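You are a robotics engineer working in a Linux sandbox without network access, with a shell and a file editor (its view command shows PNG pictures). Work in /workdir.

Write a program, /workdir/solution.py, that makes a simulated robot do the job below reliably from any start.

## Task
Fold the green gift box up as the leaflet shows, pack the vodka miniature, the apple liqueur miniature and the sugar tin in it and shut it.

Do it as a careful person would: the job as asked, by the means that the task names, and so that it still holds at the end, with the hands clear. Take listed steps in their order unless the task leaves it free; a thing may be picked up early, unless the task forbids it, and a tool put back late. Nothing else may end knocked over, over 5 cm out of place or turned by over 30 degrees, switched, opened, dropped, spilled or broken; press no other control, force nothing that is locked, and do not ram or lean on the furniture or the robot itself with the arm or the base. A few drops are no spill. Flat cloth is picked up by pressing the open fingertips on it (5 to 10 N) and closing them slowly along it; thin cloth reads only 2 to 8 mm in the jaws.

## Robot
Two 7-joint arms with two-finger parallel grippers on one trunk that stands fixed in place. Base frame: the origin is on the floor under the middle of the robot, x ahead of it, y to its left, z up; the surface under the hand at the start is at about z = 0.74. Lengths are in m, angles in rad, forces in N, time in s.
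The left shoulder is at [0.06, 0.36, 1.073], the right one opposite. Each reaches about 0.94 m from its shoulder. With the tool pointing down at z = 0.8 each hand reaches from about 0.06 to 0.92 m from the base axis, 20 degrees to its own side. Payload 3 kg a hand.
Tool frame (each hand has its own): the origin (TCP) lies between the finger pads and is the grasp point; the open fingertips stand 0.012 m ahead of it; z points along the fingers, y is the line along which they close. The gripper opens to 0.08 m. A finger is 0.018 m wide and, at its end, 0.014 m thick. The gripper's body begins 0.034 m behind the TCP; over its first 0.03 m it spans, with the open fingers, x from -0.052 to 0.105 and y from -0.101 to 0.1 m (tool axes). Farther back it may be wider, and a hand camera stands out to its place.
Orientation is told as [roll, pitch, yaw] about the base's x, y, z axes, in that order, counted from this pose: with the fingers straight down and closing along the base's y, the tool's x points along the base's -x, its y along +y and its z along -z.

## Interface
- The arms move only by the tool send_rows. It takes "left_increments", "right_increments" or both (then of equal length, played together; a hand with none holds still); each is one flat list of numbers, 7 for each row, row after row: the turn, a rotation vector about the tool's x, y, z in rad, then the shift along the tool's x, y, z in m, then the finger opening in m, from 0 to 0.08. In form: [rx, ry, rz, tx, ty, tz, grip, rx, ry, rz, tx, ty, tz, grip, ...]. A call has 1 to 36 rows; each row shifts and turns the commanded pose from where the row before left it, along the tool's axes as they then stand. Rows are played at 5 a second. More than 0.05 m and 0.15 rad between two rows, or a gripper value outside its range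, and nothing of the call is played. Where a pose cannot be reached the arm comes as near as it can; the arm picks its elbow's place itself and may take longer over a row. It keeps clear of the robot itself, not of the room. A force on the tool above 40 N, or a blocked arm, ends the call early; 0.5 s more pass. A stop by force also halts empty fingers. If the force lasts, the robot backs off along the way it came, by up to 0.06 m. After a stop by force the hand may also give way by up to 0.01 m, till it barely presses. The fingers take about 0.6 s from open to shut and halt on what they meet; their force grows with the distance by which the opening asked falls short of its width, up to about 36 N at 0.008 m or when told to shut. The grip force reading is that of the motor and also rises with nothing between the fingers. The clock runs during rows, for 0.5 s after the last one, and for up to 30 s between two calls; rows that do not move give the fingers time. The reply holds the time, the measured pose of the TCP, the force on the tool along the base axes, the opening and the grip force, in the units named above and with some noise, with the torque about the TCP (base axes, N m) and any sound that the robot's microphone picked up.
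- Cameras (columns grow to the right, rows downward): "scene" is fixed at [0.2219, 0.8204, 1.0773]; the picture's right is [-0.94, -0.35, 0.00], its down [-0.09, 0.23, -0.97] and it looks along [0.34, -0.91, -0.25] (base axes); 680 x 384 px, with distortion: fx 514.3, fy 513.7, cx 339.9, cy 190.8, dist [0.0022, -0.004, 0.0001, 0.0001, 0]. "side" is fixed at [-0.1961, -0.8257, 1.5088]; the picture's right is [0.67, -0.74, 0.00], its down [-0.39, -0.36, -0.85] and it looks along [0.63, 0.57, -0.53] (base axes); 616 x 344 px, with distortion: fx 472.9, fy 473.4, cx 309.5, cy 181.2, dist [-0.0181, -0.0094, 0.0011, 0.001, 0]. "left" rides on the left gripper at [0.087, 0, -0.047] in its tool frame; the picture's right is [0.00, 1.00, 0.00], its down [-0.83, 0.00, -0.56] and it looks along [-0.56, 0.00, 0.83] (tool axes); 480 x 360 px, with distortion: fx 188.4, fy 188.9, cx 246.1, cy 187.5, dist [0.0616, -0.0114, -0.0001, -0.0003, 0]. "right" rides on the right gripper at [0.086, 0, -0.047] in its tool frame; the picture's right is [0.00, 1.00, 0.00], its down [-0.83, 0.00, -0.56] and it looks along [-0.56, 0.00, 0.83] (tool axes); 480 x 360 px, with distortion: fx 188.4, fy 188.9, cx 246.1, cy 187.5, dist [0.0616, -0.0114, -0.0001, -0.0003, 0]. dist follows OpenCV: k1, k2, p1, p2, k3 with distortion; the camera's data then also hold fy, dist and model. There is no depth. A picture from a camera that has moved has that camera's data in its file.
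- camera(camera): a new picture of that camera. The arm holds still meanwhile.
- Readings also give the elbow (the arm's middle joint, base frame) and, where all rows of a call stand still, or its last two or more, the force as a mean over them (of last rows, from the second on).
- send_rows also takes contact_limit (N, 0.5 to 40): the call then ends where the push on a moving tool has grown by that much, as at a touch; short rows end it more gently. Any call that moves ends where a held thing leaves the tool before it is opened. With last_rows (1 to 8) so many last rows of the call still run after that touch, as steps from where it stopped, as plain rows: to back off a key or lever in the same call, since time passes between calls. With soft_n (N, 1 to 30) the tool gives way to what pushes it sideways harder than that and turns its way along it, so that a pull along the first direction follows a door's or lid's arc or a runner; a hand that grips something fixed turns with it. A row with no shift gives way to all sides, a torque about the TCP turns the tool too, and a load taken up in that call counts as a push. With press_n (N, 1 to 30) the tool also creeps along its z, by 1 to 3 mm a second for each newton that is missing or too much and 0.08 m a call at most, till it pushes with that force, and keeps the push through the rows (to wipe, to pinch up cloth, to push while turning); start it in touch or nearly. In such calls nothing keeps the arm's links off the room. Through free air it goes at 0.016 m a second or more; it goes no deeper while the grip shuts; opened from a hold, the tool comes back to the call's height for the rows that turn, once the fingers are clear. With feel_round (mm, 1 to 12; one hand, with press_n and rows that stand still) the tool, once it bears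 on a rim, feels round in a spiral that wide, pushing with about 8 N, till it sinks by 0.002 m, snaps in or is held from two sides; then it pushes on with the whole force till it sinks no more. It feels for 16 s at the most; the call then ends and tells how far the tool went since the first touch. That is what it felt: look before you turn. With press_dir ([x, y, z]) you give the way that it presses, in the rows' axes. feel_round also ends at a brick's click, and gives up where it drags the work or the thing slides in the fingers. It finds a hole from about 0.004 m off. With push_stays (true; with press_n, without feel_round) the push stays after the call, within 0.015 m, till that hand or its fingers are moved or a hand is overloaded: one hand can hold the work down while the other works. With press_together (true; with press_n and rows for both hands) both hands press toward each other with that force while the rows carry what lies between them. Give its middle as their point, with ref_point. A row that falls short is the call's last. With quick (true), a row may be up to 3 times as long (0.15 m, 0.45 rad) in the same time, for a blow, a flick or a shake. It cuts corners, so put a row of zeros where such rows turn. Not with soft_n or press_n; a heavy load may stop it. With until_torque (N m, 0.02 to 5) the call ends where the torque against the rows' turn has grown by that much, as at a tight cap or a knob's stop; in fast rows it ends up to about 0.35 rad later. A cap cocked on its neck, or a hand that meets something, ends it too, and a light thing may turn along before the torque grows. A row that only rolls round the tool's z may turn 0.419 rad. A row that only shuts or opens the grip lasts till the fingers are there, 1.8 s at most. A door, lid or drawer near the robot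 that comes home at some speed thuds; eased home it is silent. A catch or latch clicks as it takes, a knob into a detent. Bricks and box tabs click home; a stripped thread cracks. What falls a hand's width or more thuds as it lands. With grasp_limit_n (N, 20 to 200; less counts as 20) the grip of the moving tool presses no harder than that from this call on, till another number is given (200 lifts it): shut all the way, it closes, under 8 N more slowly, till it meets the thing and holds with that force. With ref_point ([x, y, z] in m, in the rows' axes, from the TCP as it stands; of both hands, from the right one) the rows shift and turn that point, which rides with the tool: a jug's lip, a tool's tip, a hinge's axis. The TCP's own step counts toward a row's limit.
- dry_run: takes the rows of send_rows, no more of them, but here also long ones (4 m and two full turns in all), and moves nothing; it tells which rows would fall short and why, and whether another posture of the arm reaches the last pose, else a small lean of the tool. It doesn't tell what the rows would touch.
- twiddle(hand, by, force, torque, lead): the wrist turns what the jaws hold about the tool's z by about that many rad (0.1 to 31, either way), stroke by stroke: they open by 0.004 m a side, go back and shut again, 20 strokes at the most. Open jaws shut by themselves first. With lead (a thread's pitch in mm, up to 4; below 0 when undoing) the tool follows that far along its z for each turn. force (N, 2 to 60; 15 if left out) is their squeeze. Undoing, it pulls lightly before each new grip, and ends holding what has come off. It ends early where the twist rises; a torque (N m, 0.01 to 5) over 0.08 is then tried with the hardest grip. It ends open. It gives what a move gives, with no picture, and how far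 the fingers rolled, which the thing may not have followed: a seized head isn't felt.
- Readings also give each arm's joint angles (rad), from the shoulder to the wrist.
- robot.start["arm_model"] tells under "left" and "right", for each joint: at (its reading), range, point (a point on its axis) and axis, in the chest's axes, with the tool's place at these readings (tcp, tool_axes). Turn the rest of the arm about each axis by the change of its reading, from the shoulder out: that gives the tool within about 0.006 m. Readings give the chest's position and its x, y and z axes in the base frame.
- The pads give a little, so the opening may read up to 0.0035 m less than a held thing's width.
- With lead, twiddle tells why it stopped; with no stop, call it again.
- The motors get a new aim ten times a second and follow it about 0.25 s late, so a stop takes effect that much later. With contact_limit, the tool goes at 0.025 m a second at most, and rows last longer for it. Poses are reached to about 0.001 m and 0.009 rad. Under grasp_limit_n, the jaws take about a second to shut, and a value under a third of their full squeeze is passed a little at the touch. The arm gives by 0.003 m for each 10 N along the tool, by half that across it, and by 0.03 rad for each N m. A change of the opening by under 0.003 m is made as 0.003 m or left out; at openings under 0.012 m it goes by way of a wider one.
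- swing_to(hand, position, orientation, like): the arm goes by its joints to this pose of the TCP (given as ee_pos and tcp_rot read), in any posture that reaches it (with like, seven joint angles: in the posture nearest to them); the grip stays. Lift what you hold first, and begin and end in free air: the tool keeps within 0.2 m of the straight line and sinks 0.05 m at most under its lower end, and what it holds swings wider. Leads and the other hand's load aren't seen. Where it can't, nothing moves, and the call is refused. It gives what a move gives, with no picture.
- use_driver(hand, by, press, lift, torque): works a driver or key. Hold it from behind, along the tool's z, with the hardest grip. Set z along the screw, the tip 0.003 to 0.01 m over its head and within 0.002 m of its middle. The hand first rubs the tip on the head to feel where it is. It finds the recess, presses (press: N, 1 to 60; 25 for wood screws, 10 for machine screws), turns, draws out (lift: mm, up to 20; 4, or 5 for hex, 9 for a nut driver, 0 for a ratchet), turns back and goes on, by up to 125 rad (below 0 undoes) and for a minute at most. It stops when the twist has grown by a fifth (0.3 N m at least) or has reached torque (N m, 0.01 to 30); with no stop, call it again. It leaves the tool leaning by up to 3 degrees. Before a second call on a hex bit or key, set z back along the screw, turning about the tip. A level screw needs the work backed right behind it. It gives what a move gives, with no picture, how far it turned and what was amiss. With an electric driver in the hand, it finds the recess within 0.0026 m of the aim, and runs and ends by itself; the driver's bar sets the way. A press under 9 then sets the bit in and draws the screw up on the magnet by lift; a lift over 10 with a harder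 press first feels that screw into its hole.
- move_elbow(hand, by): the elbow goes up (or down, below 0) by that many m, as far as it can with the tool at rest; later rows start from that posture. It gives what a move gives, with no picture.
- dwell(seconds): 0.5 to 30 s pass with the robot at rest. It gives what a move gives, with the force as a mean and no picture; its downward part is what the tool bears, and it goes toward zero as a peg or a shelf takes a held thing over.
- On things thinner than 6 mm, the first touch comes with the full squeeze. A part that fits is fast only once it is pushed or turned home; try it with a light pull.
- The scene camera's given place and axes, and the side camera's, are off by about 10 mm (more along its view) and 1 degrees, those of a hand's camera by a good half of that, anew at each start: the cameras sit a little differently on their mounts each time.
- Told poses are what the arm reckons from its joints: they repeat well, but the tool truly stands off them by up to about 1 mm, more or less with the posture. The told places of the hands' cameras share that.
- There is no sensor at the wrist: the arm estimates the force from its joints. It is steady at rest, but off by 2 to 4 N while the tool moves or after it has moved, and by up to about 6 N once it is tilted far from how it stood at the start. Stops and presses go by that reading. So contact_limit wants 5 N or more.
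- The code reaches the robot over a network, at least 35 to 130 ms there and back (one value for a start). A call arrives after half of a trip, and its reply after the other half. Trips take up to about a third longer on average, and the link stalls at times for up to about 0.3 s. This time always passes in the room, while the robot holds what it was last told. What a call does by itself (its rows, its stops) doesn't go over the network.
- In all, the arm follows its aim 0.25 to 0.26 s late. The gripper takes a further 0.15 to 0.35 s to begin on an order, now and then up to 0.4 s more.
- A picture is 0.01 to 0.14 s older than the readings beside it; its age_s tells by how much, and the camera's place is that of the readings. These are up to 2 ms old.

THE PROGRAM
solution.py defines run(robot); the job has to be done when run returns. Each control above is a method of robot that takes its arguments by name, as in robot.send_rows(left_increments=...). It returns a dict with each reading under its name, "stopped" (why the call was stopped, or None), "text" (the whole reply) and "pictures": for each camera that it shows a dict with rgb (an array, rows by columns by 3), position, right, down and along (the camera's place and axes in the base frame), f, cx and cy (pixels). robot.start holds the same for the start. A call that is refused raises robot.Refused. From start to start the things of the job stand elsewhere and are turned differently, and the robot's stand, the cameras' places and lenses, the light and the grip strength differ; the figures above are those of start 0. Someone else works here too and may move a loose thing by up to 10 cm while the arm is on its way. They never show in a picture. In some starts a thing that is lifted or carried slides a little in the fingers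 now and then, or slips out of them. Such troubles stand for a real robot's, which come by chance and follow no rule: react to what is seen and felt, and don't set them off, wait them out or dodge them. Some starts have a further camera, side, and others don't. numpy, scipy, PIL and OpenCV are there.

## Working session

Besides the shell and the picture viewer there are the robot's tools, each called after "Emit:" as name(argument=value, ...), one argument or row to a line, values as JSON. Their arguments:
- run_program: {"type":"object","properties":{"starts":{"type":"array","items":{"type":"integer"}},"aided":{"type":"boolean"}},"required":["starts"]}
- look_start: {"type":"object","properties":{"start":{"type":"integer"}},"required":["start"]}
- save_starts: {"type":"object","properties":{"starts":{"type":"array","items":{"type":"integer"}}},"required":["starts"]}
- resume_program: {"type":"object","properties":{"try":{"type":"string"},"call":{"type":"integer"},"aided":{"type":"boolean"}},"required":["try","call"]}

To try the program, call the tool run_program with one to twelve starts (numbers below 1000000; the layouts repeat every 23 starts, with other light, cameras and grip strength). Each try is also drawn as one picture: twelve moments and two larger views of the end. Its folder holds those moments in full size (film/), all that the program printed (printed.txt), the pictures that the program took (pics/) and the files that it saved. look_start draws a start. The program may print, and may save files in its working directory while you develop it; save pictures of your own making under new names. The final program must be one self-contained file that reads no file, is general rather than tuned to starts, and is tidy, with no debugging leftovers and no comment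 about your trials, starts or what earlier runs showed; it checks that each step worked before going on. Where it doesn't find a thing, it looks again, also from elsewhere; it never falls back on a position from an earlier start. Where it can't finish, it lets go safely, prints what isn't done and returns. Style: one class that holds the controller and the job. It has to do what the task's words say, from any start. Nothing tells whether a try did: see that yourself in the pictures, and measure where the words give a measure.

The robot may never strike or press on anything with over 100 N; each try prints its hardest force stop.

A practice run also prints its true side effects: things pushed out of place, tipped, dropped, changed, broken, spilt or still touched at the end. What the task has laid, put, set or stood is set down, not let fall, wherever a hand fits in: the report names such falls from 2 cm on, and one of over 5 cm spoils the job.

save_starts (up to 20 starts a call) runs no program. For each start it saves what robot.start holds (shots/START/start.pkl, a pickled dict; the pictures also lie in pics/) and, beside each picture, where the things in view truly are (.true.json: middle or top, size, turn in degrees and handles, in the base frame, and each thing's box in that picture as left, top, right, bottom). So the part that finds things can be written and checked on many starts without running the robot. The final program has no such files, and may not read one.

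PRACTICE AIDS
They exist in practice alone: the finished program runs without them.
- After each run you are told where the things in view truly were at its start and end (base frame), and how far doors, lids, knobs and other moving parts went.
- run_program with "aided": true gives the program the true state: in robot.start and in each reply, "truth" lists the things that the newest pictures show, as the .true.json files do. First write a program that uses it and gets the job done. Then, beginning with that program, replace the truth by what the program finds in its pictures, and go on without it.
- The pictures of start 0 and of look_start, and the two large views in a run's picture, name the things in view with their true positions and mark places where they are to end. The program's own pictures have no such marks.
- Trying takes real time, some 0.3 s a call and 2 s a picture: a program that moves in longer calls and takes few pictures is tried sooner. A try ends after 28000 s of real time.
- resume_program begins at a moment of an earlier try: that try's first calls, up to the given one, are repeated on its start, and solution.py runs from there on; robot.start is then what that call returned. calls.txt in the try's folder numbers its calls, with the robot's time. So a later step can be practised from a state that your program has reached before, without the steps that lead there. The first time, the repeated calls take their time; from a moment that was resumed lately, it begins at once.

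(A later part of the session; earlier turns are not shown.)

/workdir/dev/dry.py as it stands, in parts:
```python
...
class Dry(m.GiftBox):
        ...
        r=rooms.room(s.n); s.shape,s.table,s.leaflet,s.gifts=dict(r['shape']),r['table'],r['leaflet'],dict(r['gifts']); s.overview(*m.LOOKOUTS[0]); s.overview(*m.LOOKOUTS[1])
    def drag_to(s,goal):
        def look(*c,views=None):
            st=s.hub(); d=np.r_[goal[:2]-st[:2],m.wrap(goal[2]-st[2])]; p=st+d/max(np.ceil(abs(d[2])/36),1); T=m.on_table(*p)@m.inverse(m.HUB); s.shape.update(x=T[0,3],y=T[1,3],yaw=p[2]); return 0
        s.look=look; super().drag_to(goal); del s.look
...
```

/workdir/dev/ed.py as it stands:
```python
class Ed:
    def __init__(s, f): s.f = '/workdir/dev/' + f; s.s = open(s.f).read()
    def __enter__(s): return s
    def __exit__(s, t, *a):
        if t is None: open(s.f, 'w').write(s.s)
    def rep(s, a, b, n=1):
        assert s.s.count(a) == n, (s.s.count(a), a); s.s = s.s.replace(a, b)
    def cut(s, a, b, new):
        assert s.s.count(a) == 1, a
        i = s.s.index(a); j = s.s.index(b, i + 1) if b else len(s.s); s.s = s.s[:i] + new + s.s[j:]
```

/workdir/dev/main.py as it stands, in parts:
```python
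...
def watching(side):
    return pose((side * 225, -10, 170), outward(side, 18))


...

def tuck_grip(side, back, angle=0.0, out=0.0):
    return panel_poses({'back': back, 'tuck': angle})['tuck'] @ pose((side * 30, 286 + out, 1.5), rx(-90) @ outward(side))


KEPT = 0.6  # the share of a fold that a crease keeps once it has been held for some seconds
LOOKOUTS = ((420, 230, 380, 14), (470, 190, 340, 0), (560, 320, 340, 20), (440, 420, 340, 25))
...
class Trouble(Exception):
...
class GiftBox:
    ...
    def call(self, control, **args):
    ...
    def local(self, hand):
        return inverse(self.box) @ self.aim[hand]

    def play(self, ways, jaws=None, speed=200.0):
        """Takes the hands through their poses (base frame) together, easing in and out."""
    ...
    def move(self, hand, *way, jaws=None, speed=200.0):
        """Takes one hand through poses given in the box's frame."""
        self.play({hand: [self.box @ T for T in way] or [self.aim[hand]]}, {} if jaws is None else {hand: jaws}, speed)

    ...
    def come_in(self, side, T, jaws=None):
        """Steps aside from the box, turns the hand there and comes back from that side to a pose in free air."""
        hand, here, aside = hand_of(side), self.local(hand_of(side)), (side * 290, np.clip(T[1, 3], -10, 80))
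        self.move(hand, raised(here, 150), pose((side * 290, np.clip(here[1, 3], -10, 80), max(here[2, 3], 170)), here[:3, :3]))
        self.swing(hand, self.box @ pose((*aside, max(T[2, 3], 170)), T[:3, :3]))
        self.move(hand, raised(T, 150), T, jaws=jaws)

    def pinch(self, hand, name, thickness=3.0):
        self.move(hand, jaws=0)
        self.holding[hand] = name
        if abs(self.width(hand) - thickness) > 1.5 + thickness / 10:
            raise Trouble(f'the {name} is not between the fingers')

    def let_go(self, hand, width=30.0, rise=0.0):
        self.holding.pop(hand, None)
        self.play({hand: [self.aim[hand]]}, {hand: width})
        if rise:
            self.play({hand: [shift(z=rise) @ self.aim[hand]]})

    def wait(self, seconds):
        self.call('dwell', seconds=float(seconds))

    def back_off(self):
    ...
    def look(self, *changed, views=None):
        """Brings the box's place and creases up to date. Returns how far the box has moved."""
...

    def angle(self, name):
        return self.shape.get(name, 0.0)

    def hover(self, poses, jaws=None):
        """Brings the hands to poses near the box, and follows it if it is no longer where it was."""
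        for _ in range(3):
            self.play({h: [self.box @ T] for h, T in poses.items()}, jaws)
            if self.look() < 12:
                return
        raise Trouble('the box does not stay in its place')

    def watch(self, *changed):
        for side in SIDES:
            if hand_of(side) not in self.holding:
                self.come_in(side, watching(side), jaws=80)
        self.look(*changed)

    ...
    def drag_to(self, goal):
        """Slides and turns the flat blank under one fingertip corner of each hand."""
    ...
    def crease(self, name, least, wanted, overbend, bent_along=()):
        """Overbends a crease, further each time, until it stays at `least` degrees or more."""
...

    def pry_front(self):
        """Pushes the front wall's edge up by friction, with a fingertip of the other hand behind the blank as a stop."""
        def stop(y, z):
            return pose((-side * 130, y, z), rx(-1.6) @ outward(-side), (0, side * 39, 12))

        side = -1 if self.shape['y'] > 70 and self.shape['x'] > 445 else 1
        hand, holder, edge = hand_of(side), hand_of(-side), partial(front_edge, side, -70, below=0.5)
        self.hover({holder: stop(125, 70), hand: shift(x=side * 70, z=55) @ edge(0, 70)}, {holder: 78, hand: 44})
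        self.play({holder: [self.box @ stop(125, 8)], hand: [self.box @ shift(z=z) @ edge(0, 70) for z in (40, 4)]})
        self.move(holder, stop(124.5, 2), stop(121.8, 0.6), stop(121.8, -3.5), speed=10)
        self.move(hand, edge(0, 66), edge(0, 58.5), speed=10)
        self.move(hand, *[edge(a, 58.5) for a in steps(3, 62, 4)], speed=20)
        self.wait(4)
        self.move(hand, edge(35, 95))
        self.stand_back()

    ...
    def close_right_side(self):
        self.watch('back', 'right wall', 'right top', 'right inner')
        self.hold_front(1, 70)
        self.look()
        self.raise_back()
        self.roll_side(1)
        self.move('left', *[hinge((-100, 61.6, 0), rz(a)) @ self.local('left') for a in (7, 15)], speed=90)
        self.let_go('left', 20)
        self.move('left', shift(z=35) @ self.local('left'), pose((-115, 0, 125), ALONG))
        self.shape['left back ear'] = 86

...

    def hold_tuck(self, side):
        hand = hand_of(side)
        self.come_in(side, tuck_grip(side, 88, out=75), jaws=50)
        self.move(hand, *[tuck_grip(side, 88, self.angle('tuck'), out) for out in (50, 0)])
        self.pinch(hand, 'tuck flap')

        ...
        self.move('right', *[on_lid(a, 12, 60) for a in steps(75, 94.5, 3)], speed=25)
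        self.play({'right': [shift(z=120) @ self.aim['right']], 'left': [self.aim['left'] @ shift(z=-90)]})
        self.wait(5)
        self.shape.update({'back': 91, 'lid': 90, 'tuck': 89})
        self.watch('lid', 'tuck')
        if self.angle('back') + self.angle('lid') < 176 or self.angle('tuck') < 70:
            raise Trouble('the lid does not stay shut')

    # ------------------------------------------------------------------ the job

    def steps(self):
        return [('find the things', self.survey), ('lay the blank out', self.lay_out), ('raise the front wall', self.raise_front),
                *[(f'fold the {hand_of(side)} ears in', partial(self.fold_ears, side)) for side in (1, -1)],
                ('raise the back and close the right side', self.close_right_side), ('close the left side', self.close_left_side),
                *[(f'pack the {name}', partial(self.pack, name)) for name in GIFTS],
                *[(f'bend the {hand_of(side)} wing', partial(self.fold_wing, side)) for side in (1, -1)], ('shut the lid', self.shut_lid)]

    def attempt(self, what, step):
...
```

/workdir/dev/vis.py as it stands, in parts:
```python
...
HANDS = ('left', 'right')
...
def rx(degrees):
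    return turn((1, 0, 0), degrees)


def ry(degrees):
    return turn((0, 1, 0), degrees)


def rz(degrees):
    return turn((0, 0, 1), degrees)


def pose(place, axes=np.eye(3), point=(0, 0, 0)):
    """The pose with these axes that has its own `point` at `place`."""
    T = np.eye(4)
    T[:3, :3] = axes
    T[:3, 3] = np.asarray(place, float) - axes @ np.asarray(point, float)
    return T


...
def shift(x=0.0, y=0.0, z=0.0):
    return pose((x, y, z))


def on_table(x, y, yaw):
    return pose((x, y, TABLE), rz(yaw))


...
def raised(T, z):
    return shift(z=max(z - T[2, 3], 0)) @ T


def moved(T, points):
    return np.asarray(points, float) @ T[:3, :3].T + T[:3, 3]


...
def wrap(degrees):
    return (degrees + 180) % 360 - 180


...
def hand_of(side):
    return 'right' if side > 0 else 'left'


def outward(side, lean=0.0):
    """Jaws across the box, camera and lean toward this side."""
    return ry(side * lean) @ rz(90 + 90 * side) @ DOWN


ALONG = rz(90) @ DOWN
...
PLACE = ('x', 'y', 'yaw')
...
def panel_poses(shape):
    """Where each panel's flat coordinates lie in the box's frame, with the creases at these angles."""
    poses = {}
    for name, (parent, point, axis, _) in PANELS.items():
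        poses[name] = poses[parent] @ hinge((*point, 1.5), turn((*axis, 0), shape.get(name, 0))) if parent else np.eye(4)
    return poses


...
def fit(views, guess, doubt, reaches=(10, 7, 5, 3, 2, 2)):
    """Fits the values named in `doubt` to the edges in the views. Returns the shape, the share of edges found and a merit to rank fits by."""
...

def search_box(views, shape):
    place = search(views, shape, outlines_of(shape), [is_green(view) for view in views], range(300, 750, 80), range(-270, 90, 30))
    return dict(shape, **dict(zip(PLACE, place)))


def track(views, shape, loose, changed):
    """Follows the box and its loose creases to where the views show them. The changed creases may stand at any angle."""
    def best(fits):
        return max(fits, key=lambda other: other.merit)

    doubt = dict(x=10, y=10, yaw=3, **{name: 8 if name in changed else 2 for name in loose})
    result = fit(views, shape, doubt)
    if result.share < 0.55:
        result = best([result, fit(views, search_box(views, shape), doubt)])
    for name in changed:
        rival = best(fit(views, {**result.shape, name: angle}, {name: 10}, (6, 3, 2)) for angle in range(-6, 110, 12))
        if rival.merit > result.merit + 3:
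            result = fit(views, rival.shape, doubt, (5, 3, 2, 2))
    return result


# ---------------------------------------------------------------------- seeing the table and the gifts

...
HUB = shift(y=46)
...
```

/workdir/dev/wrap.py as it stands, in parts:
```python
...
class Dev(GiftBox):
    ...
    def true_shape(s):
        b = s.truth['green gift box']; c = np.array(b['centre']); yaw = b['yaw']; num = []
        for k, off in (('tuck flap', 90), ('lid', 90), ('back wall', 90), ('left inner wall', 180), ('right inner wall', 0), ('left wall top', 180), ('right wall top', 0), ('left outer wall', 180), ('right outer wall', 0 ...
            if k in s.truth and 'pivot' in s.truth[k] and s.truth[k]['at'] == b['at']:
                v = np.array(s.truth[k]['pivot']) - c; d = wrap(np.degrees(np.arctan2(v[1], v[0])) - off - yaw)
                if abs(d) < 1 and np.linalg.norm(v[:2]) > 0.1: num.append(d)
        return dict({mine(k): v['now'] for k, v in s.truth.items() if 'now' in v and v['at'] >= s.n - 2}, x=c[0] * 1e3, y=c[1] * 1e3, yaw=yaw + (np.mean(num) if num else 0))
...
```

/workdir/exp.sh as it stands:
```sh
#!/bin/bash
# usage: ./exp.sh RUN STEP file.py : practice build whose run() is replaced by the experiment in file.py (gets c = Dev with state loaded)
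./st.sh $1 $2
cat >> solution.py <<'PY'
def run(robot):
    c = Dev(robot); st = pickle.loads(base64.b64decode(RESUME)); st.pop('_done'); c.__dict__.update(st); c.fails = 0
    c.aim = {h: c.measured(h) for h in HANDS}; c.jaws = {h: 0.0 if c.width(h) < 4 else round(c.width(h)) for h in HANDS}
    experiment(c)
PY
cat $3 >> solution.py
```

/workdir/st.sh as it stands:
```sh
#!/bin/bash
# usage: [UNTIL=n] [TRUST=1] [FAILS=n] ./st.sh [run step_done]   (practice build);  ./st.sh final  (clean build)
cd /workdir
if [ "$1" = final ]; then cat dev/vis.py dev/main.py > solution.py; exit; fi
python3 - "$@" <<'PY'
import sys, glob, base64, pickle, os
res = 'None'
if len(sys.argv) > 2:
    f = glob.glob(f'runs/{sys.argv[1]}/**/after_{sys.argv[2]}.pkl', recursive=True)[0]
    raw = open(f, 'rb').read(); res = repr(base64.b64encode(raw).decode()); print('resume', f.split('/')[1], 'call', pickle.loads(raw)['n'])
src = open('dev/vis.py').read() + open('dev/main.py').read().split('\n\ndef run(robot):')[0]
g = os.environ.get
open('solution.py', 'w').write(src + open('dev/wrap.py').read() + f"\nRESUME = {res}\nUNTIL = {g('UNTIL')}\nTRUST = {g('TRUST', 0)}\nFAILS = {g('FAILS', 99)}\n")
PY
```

```bash
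cd /workdir/dev
python3 - <<'E'
from ed import Ed
with Ed('vis.py') as e:
    e.rep("def search_box(views, shape):", "def search_box(views, shape, yaws=range(-270, 90, 30)):")
    e.rep("range(300, 750, 80), range(-270, 90, 30))", "range(300, 750, 80), yaws)")
    e.cut("    doubt = dict(x=10, y=10, yaw=3,", "# ---------------------------------------------------------------------- seeing the table", '''    def follow(guess):
        result = fit(views, guess, doubt)
        for name in changed:
            rival = best(fit(views, {**result.shape, name: angle}, {name: 10}, (6, 3, 2)) for angle in range(-6, 110, 12))
            if rival.merit > result.merit + 3:
                result = best(fit(views, {**start, **{k: rival.shape[k] for k in changed}}, doubt, (5, 3, 2, 2)) for start in (guess, rival.shape))
        return result

    doubt = dict(x=10, y=10, yaw=3, **{name: 8 if name in changed else 2 for name in loose})
    near = follow(shape)
    return near if near.share > 0.6 else best([near, follow(search_box(views, shape, shape['yaw'] + np.array([-25, 0, 25])))])


''')
with Ed('main.py') as e:
    e.rep('''def tuck_grip(side, back, angle=0.0, out=0.0):
    return panel_poses({'back': back, 'tuck': angle})['tuck'] @ pose((side * 30, 286 + out, 1.5), rx(-90) @ outward(side))


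''', '')
    e.rep('''    def angle(self, name):
        return self.shape.get(name, 0.0)
''', '''    def angle(self, name):
        return self.shape.get(name, 0.0)

    def panel(self, name, **angles):
        """A panel's pose in the box's frame, with some creases at other angles than they have now."""
        return panel_poses({**self.shape, **angles})[name]
''')
    e.rep("        self.call('dwell', seconds=float(seconds))\n", "        why = self.call('dwell', seconds=float(seconds))['stopped']\n        if why:\n            raise Trouble(why)\n")
    e.rep("pose((-115, 0, 125), ALONG))", "pose((-150, 0, 125), ALONG))")
    e.rep("""            self.look()
        raise Trouble('the blank does not follow the fingers')""", """            x, y, _ = moved(on_table(*start + stroke), -HUB[:3, 3])
            self.shape.update(x=x, y=y, yaw=wrap(start[2] + stroke[2]))
            self.look()
        raise Trouble('the blank does not follow the fingers')""")
    e.cut("    def hold_tuck(self, side):", "    # ------------------------------------------------------------------ the job", '''    def tuck_grip(self, side, out=0.0, **angles):
        return self.panel('tuck', **angles) @ pose((side * 30, 286 + out, 1.5), rx(-90) @ outward(side))

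    def hold_tuck(self, side):
        hand = hand_of(side)
        self.come_in(side, self.tuck_grip(side, 75), jaws=50)
        if self.look() > 12:
            raise Trouble('the box is no longer where it was')
        self.move(hand, self.tuck_grip(side, 50), self.tuck_grip(side))
        self.pinch(hand, 'tuck flap')

    def overbend_wing(self, side, target):
        def at(angle):
            place = self.panel(hand + ' wing', **{hand + ' wing': angle}) @ shift(side * 128, 192)
            return pose(place[:3, 3] - place[:3, 2] * (np.abs(place[:3, 2] @ axes[:, :2]) @ (9, 14)), axes, (0, 0, 12))

        hand, axes = hand_of(side), rz(-side * 15) @ ry(side * 60) @ ALONG
        self.come_in(side, shift(x=side * 70, z=40) @ at(-25), jaws=0)
        self.move(hand, shift(x=side * 45) @ at(-25), at(-25))
        self.move(hand, *[at(a) for a in steps(-15, target, 12)], speed=90)
        self.wait(7)
        self.move(hand, *[at(a) for a in steps(140, 65, 18)], shift(x=side * 110, z=60) @ at(65))

    def fold_wing(self, side):
        wing, holder = hand_of(side) + ' wing', hand_of(-side)
        self.watch(wing, 'lid')
        self.hold_tuck(-side)
        self.crease(wing, 76, 91, partial(self.overbend_wing, side))
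        self.let_go(holder, 40, 70)

    def hold_wall(self):
        down = pose((-105, 0, 66), outward(-1, 38), (-3, 0, 12))
        self.move('left', shift(x=-40, z=40) @ down, shift(x=-10, z=15) @ down, shift(z=4) @ down, jaws=70)
        self.move('left', shift(z=-7) @ down, speed=15)

    def overbend_tuck(self, target):
        """Bends the tuck flap in the jaws. The lid leans back meanwhile, so that the hand clears the front wall."""
        def at(angle, out=0.0):
            return self.tuck_grip(1, out, lid=np.interp(angle, (65, 100), (self.angle('lid'), -10)), tuck=min(angle, 100))

        self.hold_tuck(1)
        self.hold_wall()
        self.move('right', *[at(a) for a in steps(self.angle('tuck'), target, 8)], speed=120)
        self.wait(7)
        self.move('right', *[at(a) for a in steps(target - 8, 58, 8)])
        self.let_go('right', 40)
        self.move('right', at(58, 50), shift(z=60) @ at(30, 50))
        self.move('left', self.local('left') @ shift(z=-60), watching(-1))

    def open_lid(self):
        """Pushes a lid that has sprung back upright again, by the edge of its tuck flap."""
        def at(lid):
            return pose(moved(self.panel('tuck', lid=lid), (20, 300, 1.5)), rx(15) @ outward(1), (0, -14, 0))

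        first = shift(y=-18) @ at(self.angle('lid'))
        self.move('right', shift(x=200, z=50) @ first, shift(z=50) @ first, first, jaws=0)
        self.move('right', *[at(a) for a in steps(self.angle('lid'), -6, 8)], shift(y=-30) @ at(-6), shift(y=-30, z=60) @ at(-6), speed=80)
        self.shape['lid'] = 0
        self.watch('lid', 'tuck')

    def tuck_in(self):
        """Takes the lid down by its corner, wedged between the fingertips, and steers the tuck flap in behind the front wall."""
        def at(lid):
            tuck = np.interp(lid, (0, 12, 22, 28, 45, 58), (50, 72, 98, 108, 110, 117))
            place = moved(self.panel('tuck', lid=lid, tuck=tuck), (20, 274, 0))
            return pose(place, rx(np.clip(lid + tuck / 2 - 92, -25, 28)) @ outward(1), (0, 20, 12))

        self.hold_wall()
        self.move('right', raised(self.local('right'), 270), shift(z=60) @ at(0), jaws=40)
        if self.look() > 12:
            raise Trouble('the box is no longer where it was')
        self.move('right', *[at(a) for a in steps(0, 71, 6)], speed=70)
        self.move('right', *[self.on_lid(71, 28 - 4 * i, 40 + 5 * i) for i in range(1, 5)], jaws=[45, 50, 55, 60], speed=50)

    def on_lid(self, lid, tilt=12, width=60):
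        return pose(moved(self.panel('lid', lid=lid), (20, 212, 0)), rx(tilt) @ outward(1), (0, -width / 2, 12))

    def shut_lid(self):
        self.watch('lid', 'tuck')
        if self.angle('lid') < 66:
            if self.angle('lid') > 8:
                self.open_lid()
            self.crease('tuck', 42, 60, self.overbend_tuck, ['lid'])
            self.tuck_in()
        else:
            self.move('right', shift(z=50) @ self.on_lid(66), self.on_lid(66), jaws=60)
        self.move('right', *[self.on_lid(a) for a in steps(74, 182.5 - self.angle('back'), 3)], speed=25)
        self.wait(5)
        self.play({'right': [shift(z=120) @ self.aim['right']], 'left': [self.aim['left'] @ shift(z=-60)]})
        self.wait(5)
        self.shape.update({'back': 91, 'lid': 90, 'tuck': 89})
        self.watch('lid', 'tuck')
        if self.angle('back') + self.angle('lid') < 176 or self.angle('tuck') < 70:
            raise Trouble('the lid does not stay shut')

''')
with Ed('dry.py') as e:
    e.cut("    def drag_to(s,goal):", "    def pry_front(", "")
E
cat > y6.py <<'E'
def experiment(c):
    c.holding = {}; c.call('camera', camera='scene'); c.shape.update({'back': 91, 'lid': 90, 'tuck': 89, 'left wing': 91, 'right wing': 91, 'front': 90}, **{k: v for k, v in c.true_shape().items() if k in PLACE})
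    for h in HANDS: c.shape.update({h + ' wall': 90, h + ' top': 82, h + ' inner': 98, h + ' back ear': 90, h + ' front ear': 90})
    c.loose = ['front', 'back', 'left wing', 'right wing']
    try: print(c.attempt(*c.steps()[-1]))
    except StopIteration: pass
    c.wait(30)
E
cd ..; python3 dev/dry.py 11 20 | cut -c1-600; FAILS=1 ./exp.sh 061_start20 4 dev/y6.py
```

```text
The box is folded, packed and shut.
11 calls 282 t 591 [390. 202. -93.]    pry_front {'right stand': 126} pry_front {'right stand': 128} pry_front[0, 11, 40] overbend_front {'right stand': 121} hold_front {'left shoulder': 289} hover {'left shoulder': 276} leave_front {'left shoulder': 277} overbend_front_ear {'left shoulder': 254} overbend_front_ear[10, 71, 44] close_right_side[0, 0, 26] let_go[0, 2, 26] close_right_side {'left shoulder': 273} leave_front[0, 10, 91]
The box is folded, packed and shut.
20 calls 316 t 661 [478.  38. -87.]    sugar tin leaning=True fault 0 tilt 0 pry_front[0, 11, 40] close_right_side[0, 0, 26] let_go[0, 2, 26] leave_front[0, 10, 91]
resume 061_start20 call 198
```

Emit:
resume_program(
  try="064_start20",
  call=532,
  aided=true,
)

```text
start 20: the program ran to its end; ended at 1356 s after 83 calls; force stops 0; side effects: none; picture: runs/066_start20/film.png
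truly, at the start (base frame, m): green gift box middle [0.554, -0.059, 0.741], turned 70.0 degrees; vodka miniature middle [0.599, -0.337, 0.75], turned -93.0 degrees; green gift box inside top [0.55, -0.057, 0.743], turned 70.0 degrees; apple liqueur miniature middle [0.338, -0.18, 0.75], turned -97.0 degrees; sugar tin middle [0.75, 0.105, 0.749], turned 44.0 degrees; green gift box right inner wall middle [0.623, 0.133, 0.741], turned to 0.0 degrees (shut 90.0, open 0.0); green gift box right wall top middle [0.611, 0.101, 0.741], turned to 0.0 degrees (shut 90.0, open 0.0); green gift box right outer wall middle [0.599, 0.068, 0.741], turned to 0.0 degrees (shut 90.0, open 0.0); green gift box right front ear middle [0.683, 0.03, 0.741], turned to -0.0 degrees (shut 90.0, open 0.0); green gift box right back ear middle [0.511, 0.092, 0.741], turned to 0.0 degrees (shut 90.0, open 0.0); green gift box left front ear middle [0.596, -0.21, 0.741], turned to -0.0 degrees (shut 90.0, open 0.0); green gift box left inner wall middle [0.484, -0.251, 0.741], turned to 0.0 degrees (shut 90.0, open 0.0); green gift box left wall top middle [0.496, -0.218, 0.741], turned to 0.0 degrees (shut 90.0, open 0.0); green gift box left outer wall middle [0.508, -0.186, 0.741], turned to 0.0 degrees (shut 90.0, open 0.0); green gift box right lid wing middle [0.418, 0.113, 0.741], turned to 0.0 degrees (shut 90.0, open 0.0); gift box leaflet middle [0.86, -0.198, 0.873], turned -101.0 degrees
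truly, at the end (base frame, m): green gift box middle [0.556, 0.041, 0.741], turned -81.0 degrees; vodka miniature middle [0.494, -0.087, 0.761], turned -169.0 degrees; green gift box inside top [0.56, 0.042, 0.743], turned -81.0 degrees; apple liqueur miniature middle [0.563, -0.013, 0.753], turned -79.0 degrees; sugar tin middle [0.556, 0.036, 0.752], turned 53.0 degrees; green gift box left lid wing middle [0.539, 0.129, 0.819], turned to 96.3 degrees (shut 90.0, open 0.0); green gift box left wall top middle [0.541, 0.14, 0.805], turned to 81.2 degrees (shut 90.0, open 0.0); green gift box right lid wing middle [0.567, -0.049, 0.819], turned to 94.3 degrees (shut 90.0, open 0.0); green gift box right wall top middle [0.572, -0.058, 0.805], turned to 81.7 degrees (shut 90.0, open 0.0); green gift box left outer wall middle [0.54, 0.143, 0.773], turned to 89.6 degrees (shut 90.0, open 0.0); green gift box right outer wall middle [0.573, -0.061, 0.773], turned to 89.6 degrees (shut 90.0, open 0.0); green gift box left inner wall middle [0.541, 0.136, 0.775], turned to 98.0 degrees (shut 90.0, open 0.0); green gift box tuck flap middle [0.491, 0.031, 0.865], turned to 47.2 degrees (shut 90.0, open 0.0); green gift box lid middle [0.567, 0.043, 0.838], turned to 54.7 degrees (shut 90.0, open 0.0); green gift box front wall middle [0.496, 0.032, 0.773], turned to 91.1 degrees (shut 90.0, open 0.0); green gift box back wall middle [0.617, 0.051, 0.773], turned to 91.2 degrees (shut 90.0, open 0.0)
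truly, parts that move: green gift box right inner wall turns from 90 (shut) to 0 (open) degrees: 0 at the start, 0 to 97.6 on the way, 97.6 at the end; green gift box right wall top turns from 90 (shut) to 0 (open) degrees: 0 at the start, 0 to 81.7 on the way, 81.7 at the end; green gift box right outer wall turns from 90 (shut) to 0 (open) degrees: 0 at the start, 0 to 89.6 on the way, 89.6 at the end; green gift box right front ear turns from 90 (shut) to 0 (open) degrees: -0 at the start, -0 to 89.6 on the way, 89.6 at the end; green gift box right back ear turns from 90 (shut) to 0 (open) degrees: 0 at the start, 0 to 0 on the way, 0 at the end; green gift box left front ear turns from 90 (shut) to 0 (open) degrees: -0 at the start, -0 to 89.7 on the way, 89.6 at the end; green gift box left inner wall turns from 90 (shut) to 0 (open) degrees: 0 at the start, 0 to 98.1 on the way, 98 at the end; green gift box left wall top turns from 90 (shut) to 0 (open) degrees: 0 at the start, 0 to 81.2 on the way, 81.2 at the end
Could not shut the lid: the lid does not stay shut
  (call 237)
Could not shut the lid: the lid does not stay shut
  (call 277)
```

```bash
cd /workdir; wc -l dev/*.py; cat st.sh exp.sh
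```

```text
    56 dev/data.py
    37 dev/dry.py
    31 dev/e1.py
    18 dev/e10.py
    23 dev/e11.py
    39 dev/e12.py
    17 dev/e13.py
    34 dev/e14.py
    14 dev/e15.py
    15 dev/e16.py
    14 dev/e17.py
    19 dev/e18.py
    14 dev/e19.py
    20 dev/e2.py
    17 dev/e20.py
    22 dev/e3.py
    30 dev/e4.py
    28 dev/e5.py
    26 dev/e6.py
    23 dev/e7.py
    16 dev/e8.py
    18 dev/e9.py
    10 dev/ed.py
    67 dev/fake.py
   131 dev/geo.py
    11 dev/lay.py
   132 dev/lib0.py
   762 dev/main.py
   404 dev/main_v1.py
   580 dev/main_v2.py
   581 dev/main_v3.py
     9 dev/ov.py
    25 dev/p1.py
    37 dev/p2.py
    17 dev/rect_hand.py
    27 dev/rooms.py
    26 dev/tools.py
    16 dev/top.py
   578 dev/vis.py
    77 dev/wrap.py
    67 dev/wrap_v3.py
    41 dev/x1.py
    18 dev/x2.py
    21 dev/x3.py
    19 dev/x4.py
    12 dev/y1.py
     6 dev/y2.py
    21 dev/y3.py
     6 dev/y4.py
    18 dev/y5.py
     7 dev/y6.py
  4257 total
#!/bin/bash
# usage: [UNTIL=n] [TRUST=1] [FAILS=n] ./st.sh [run step_done]   (practice build);  ./st.sh final  (clean build)
cd /workdir
if [ "$1" = final ]; then cat dev/vis.py dev/main.py > solution.py; exit; fi
python3 - "$@" <<'PY'
import sys, glob, base64, pickle, os
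res = 'None'
if len(sys.argv) > 2:
    f = glob.glob(f'runs/{sys.argv[1]}/**/after_{sys.argv[2]}.pkl', recursive=True)[0]
    raw = open(f, 'rb').read(); res = repr(base64.b64encode(raw).decode()); print('resume', f.split('/')[1], 'call', pickle.loads(raw)['n'])
src = open('dev/vis.py').read() + open('dev/main.py').read().split('\n\ndef run(robot):')[0]
g = os.environ.get
open('solution.py', 'w').write(src + open('dev/wrap.py').read() + f"\nRESUME = {res}\nUNTIL = {g('UNTIL')}\nTRUST = {g('TRUST', 0)}\nFAILS = {g('FAILS', 99)}\n")
PY
#!/bin/bash
# usage: ./exp.sh RUN STEP file.py : practice build whose run() is replaced by the experiment in file.py (gets c = Dev with state loaded)
./st.sh $1 $2
cat >> solution.py <<'PY'
def run(robot):
    c = Dev(robot); st = pickle.loads(base64.b64decode(RESUME)); st.pop('_done'); c.__dict__.update(st); c.fails = 0
    c.aim = {h: c.measured(h) for h in HANDS}; c.jaws = {h: 0.0 if c.width(h) < 4 else round(c.width(h)) for h in HANDS}
    experiment(c)
PY
cat $3 >> solution.py
```

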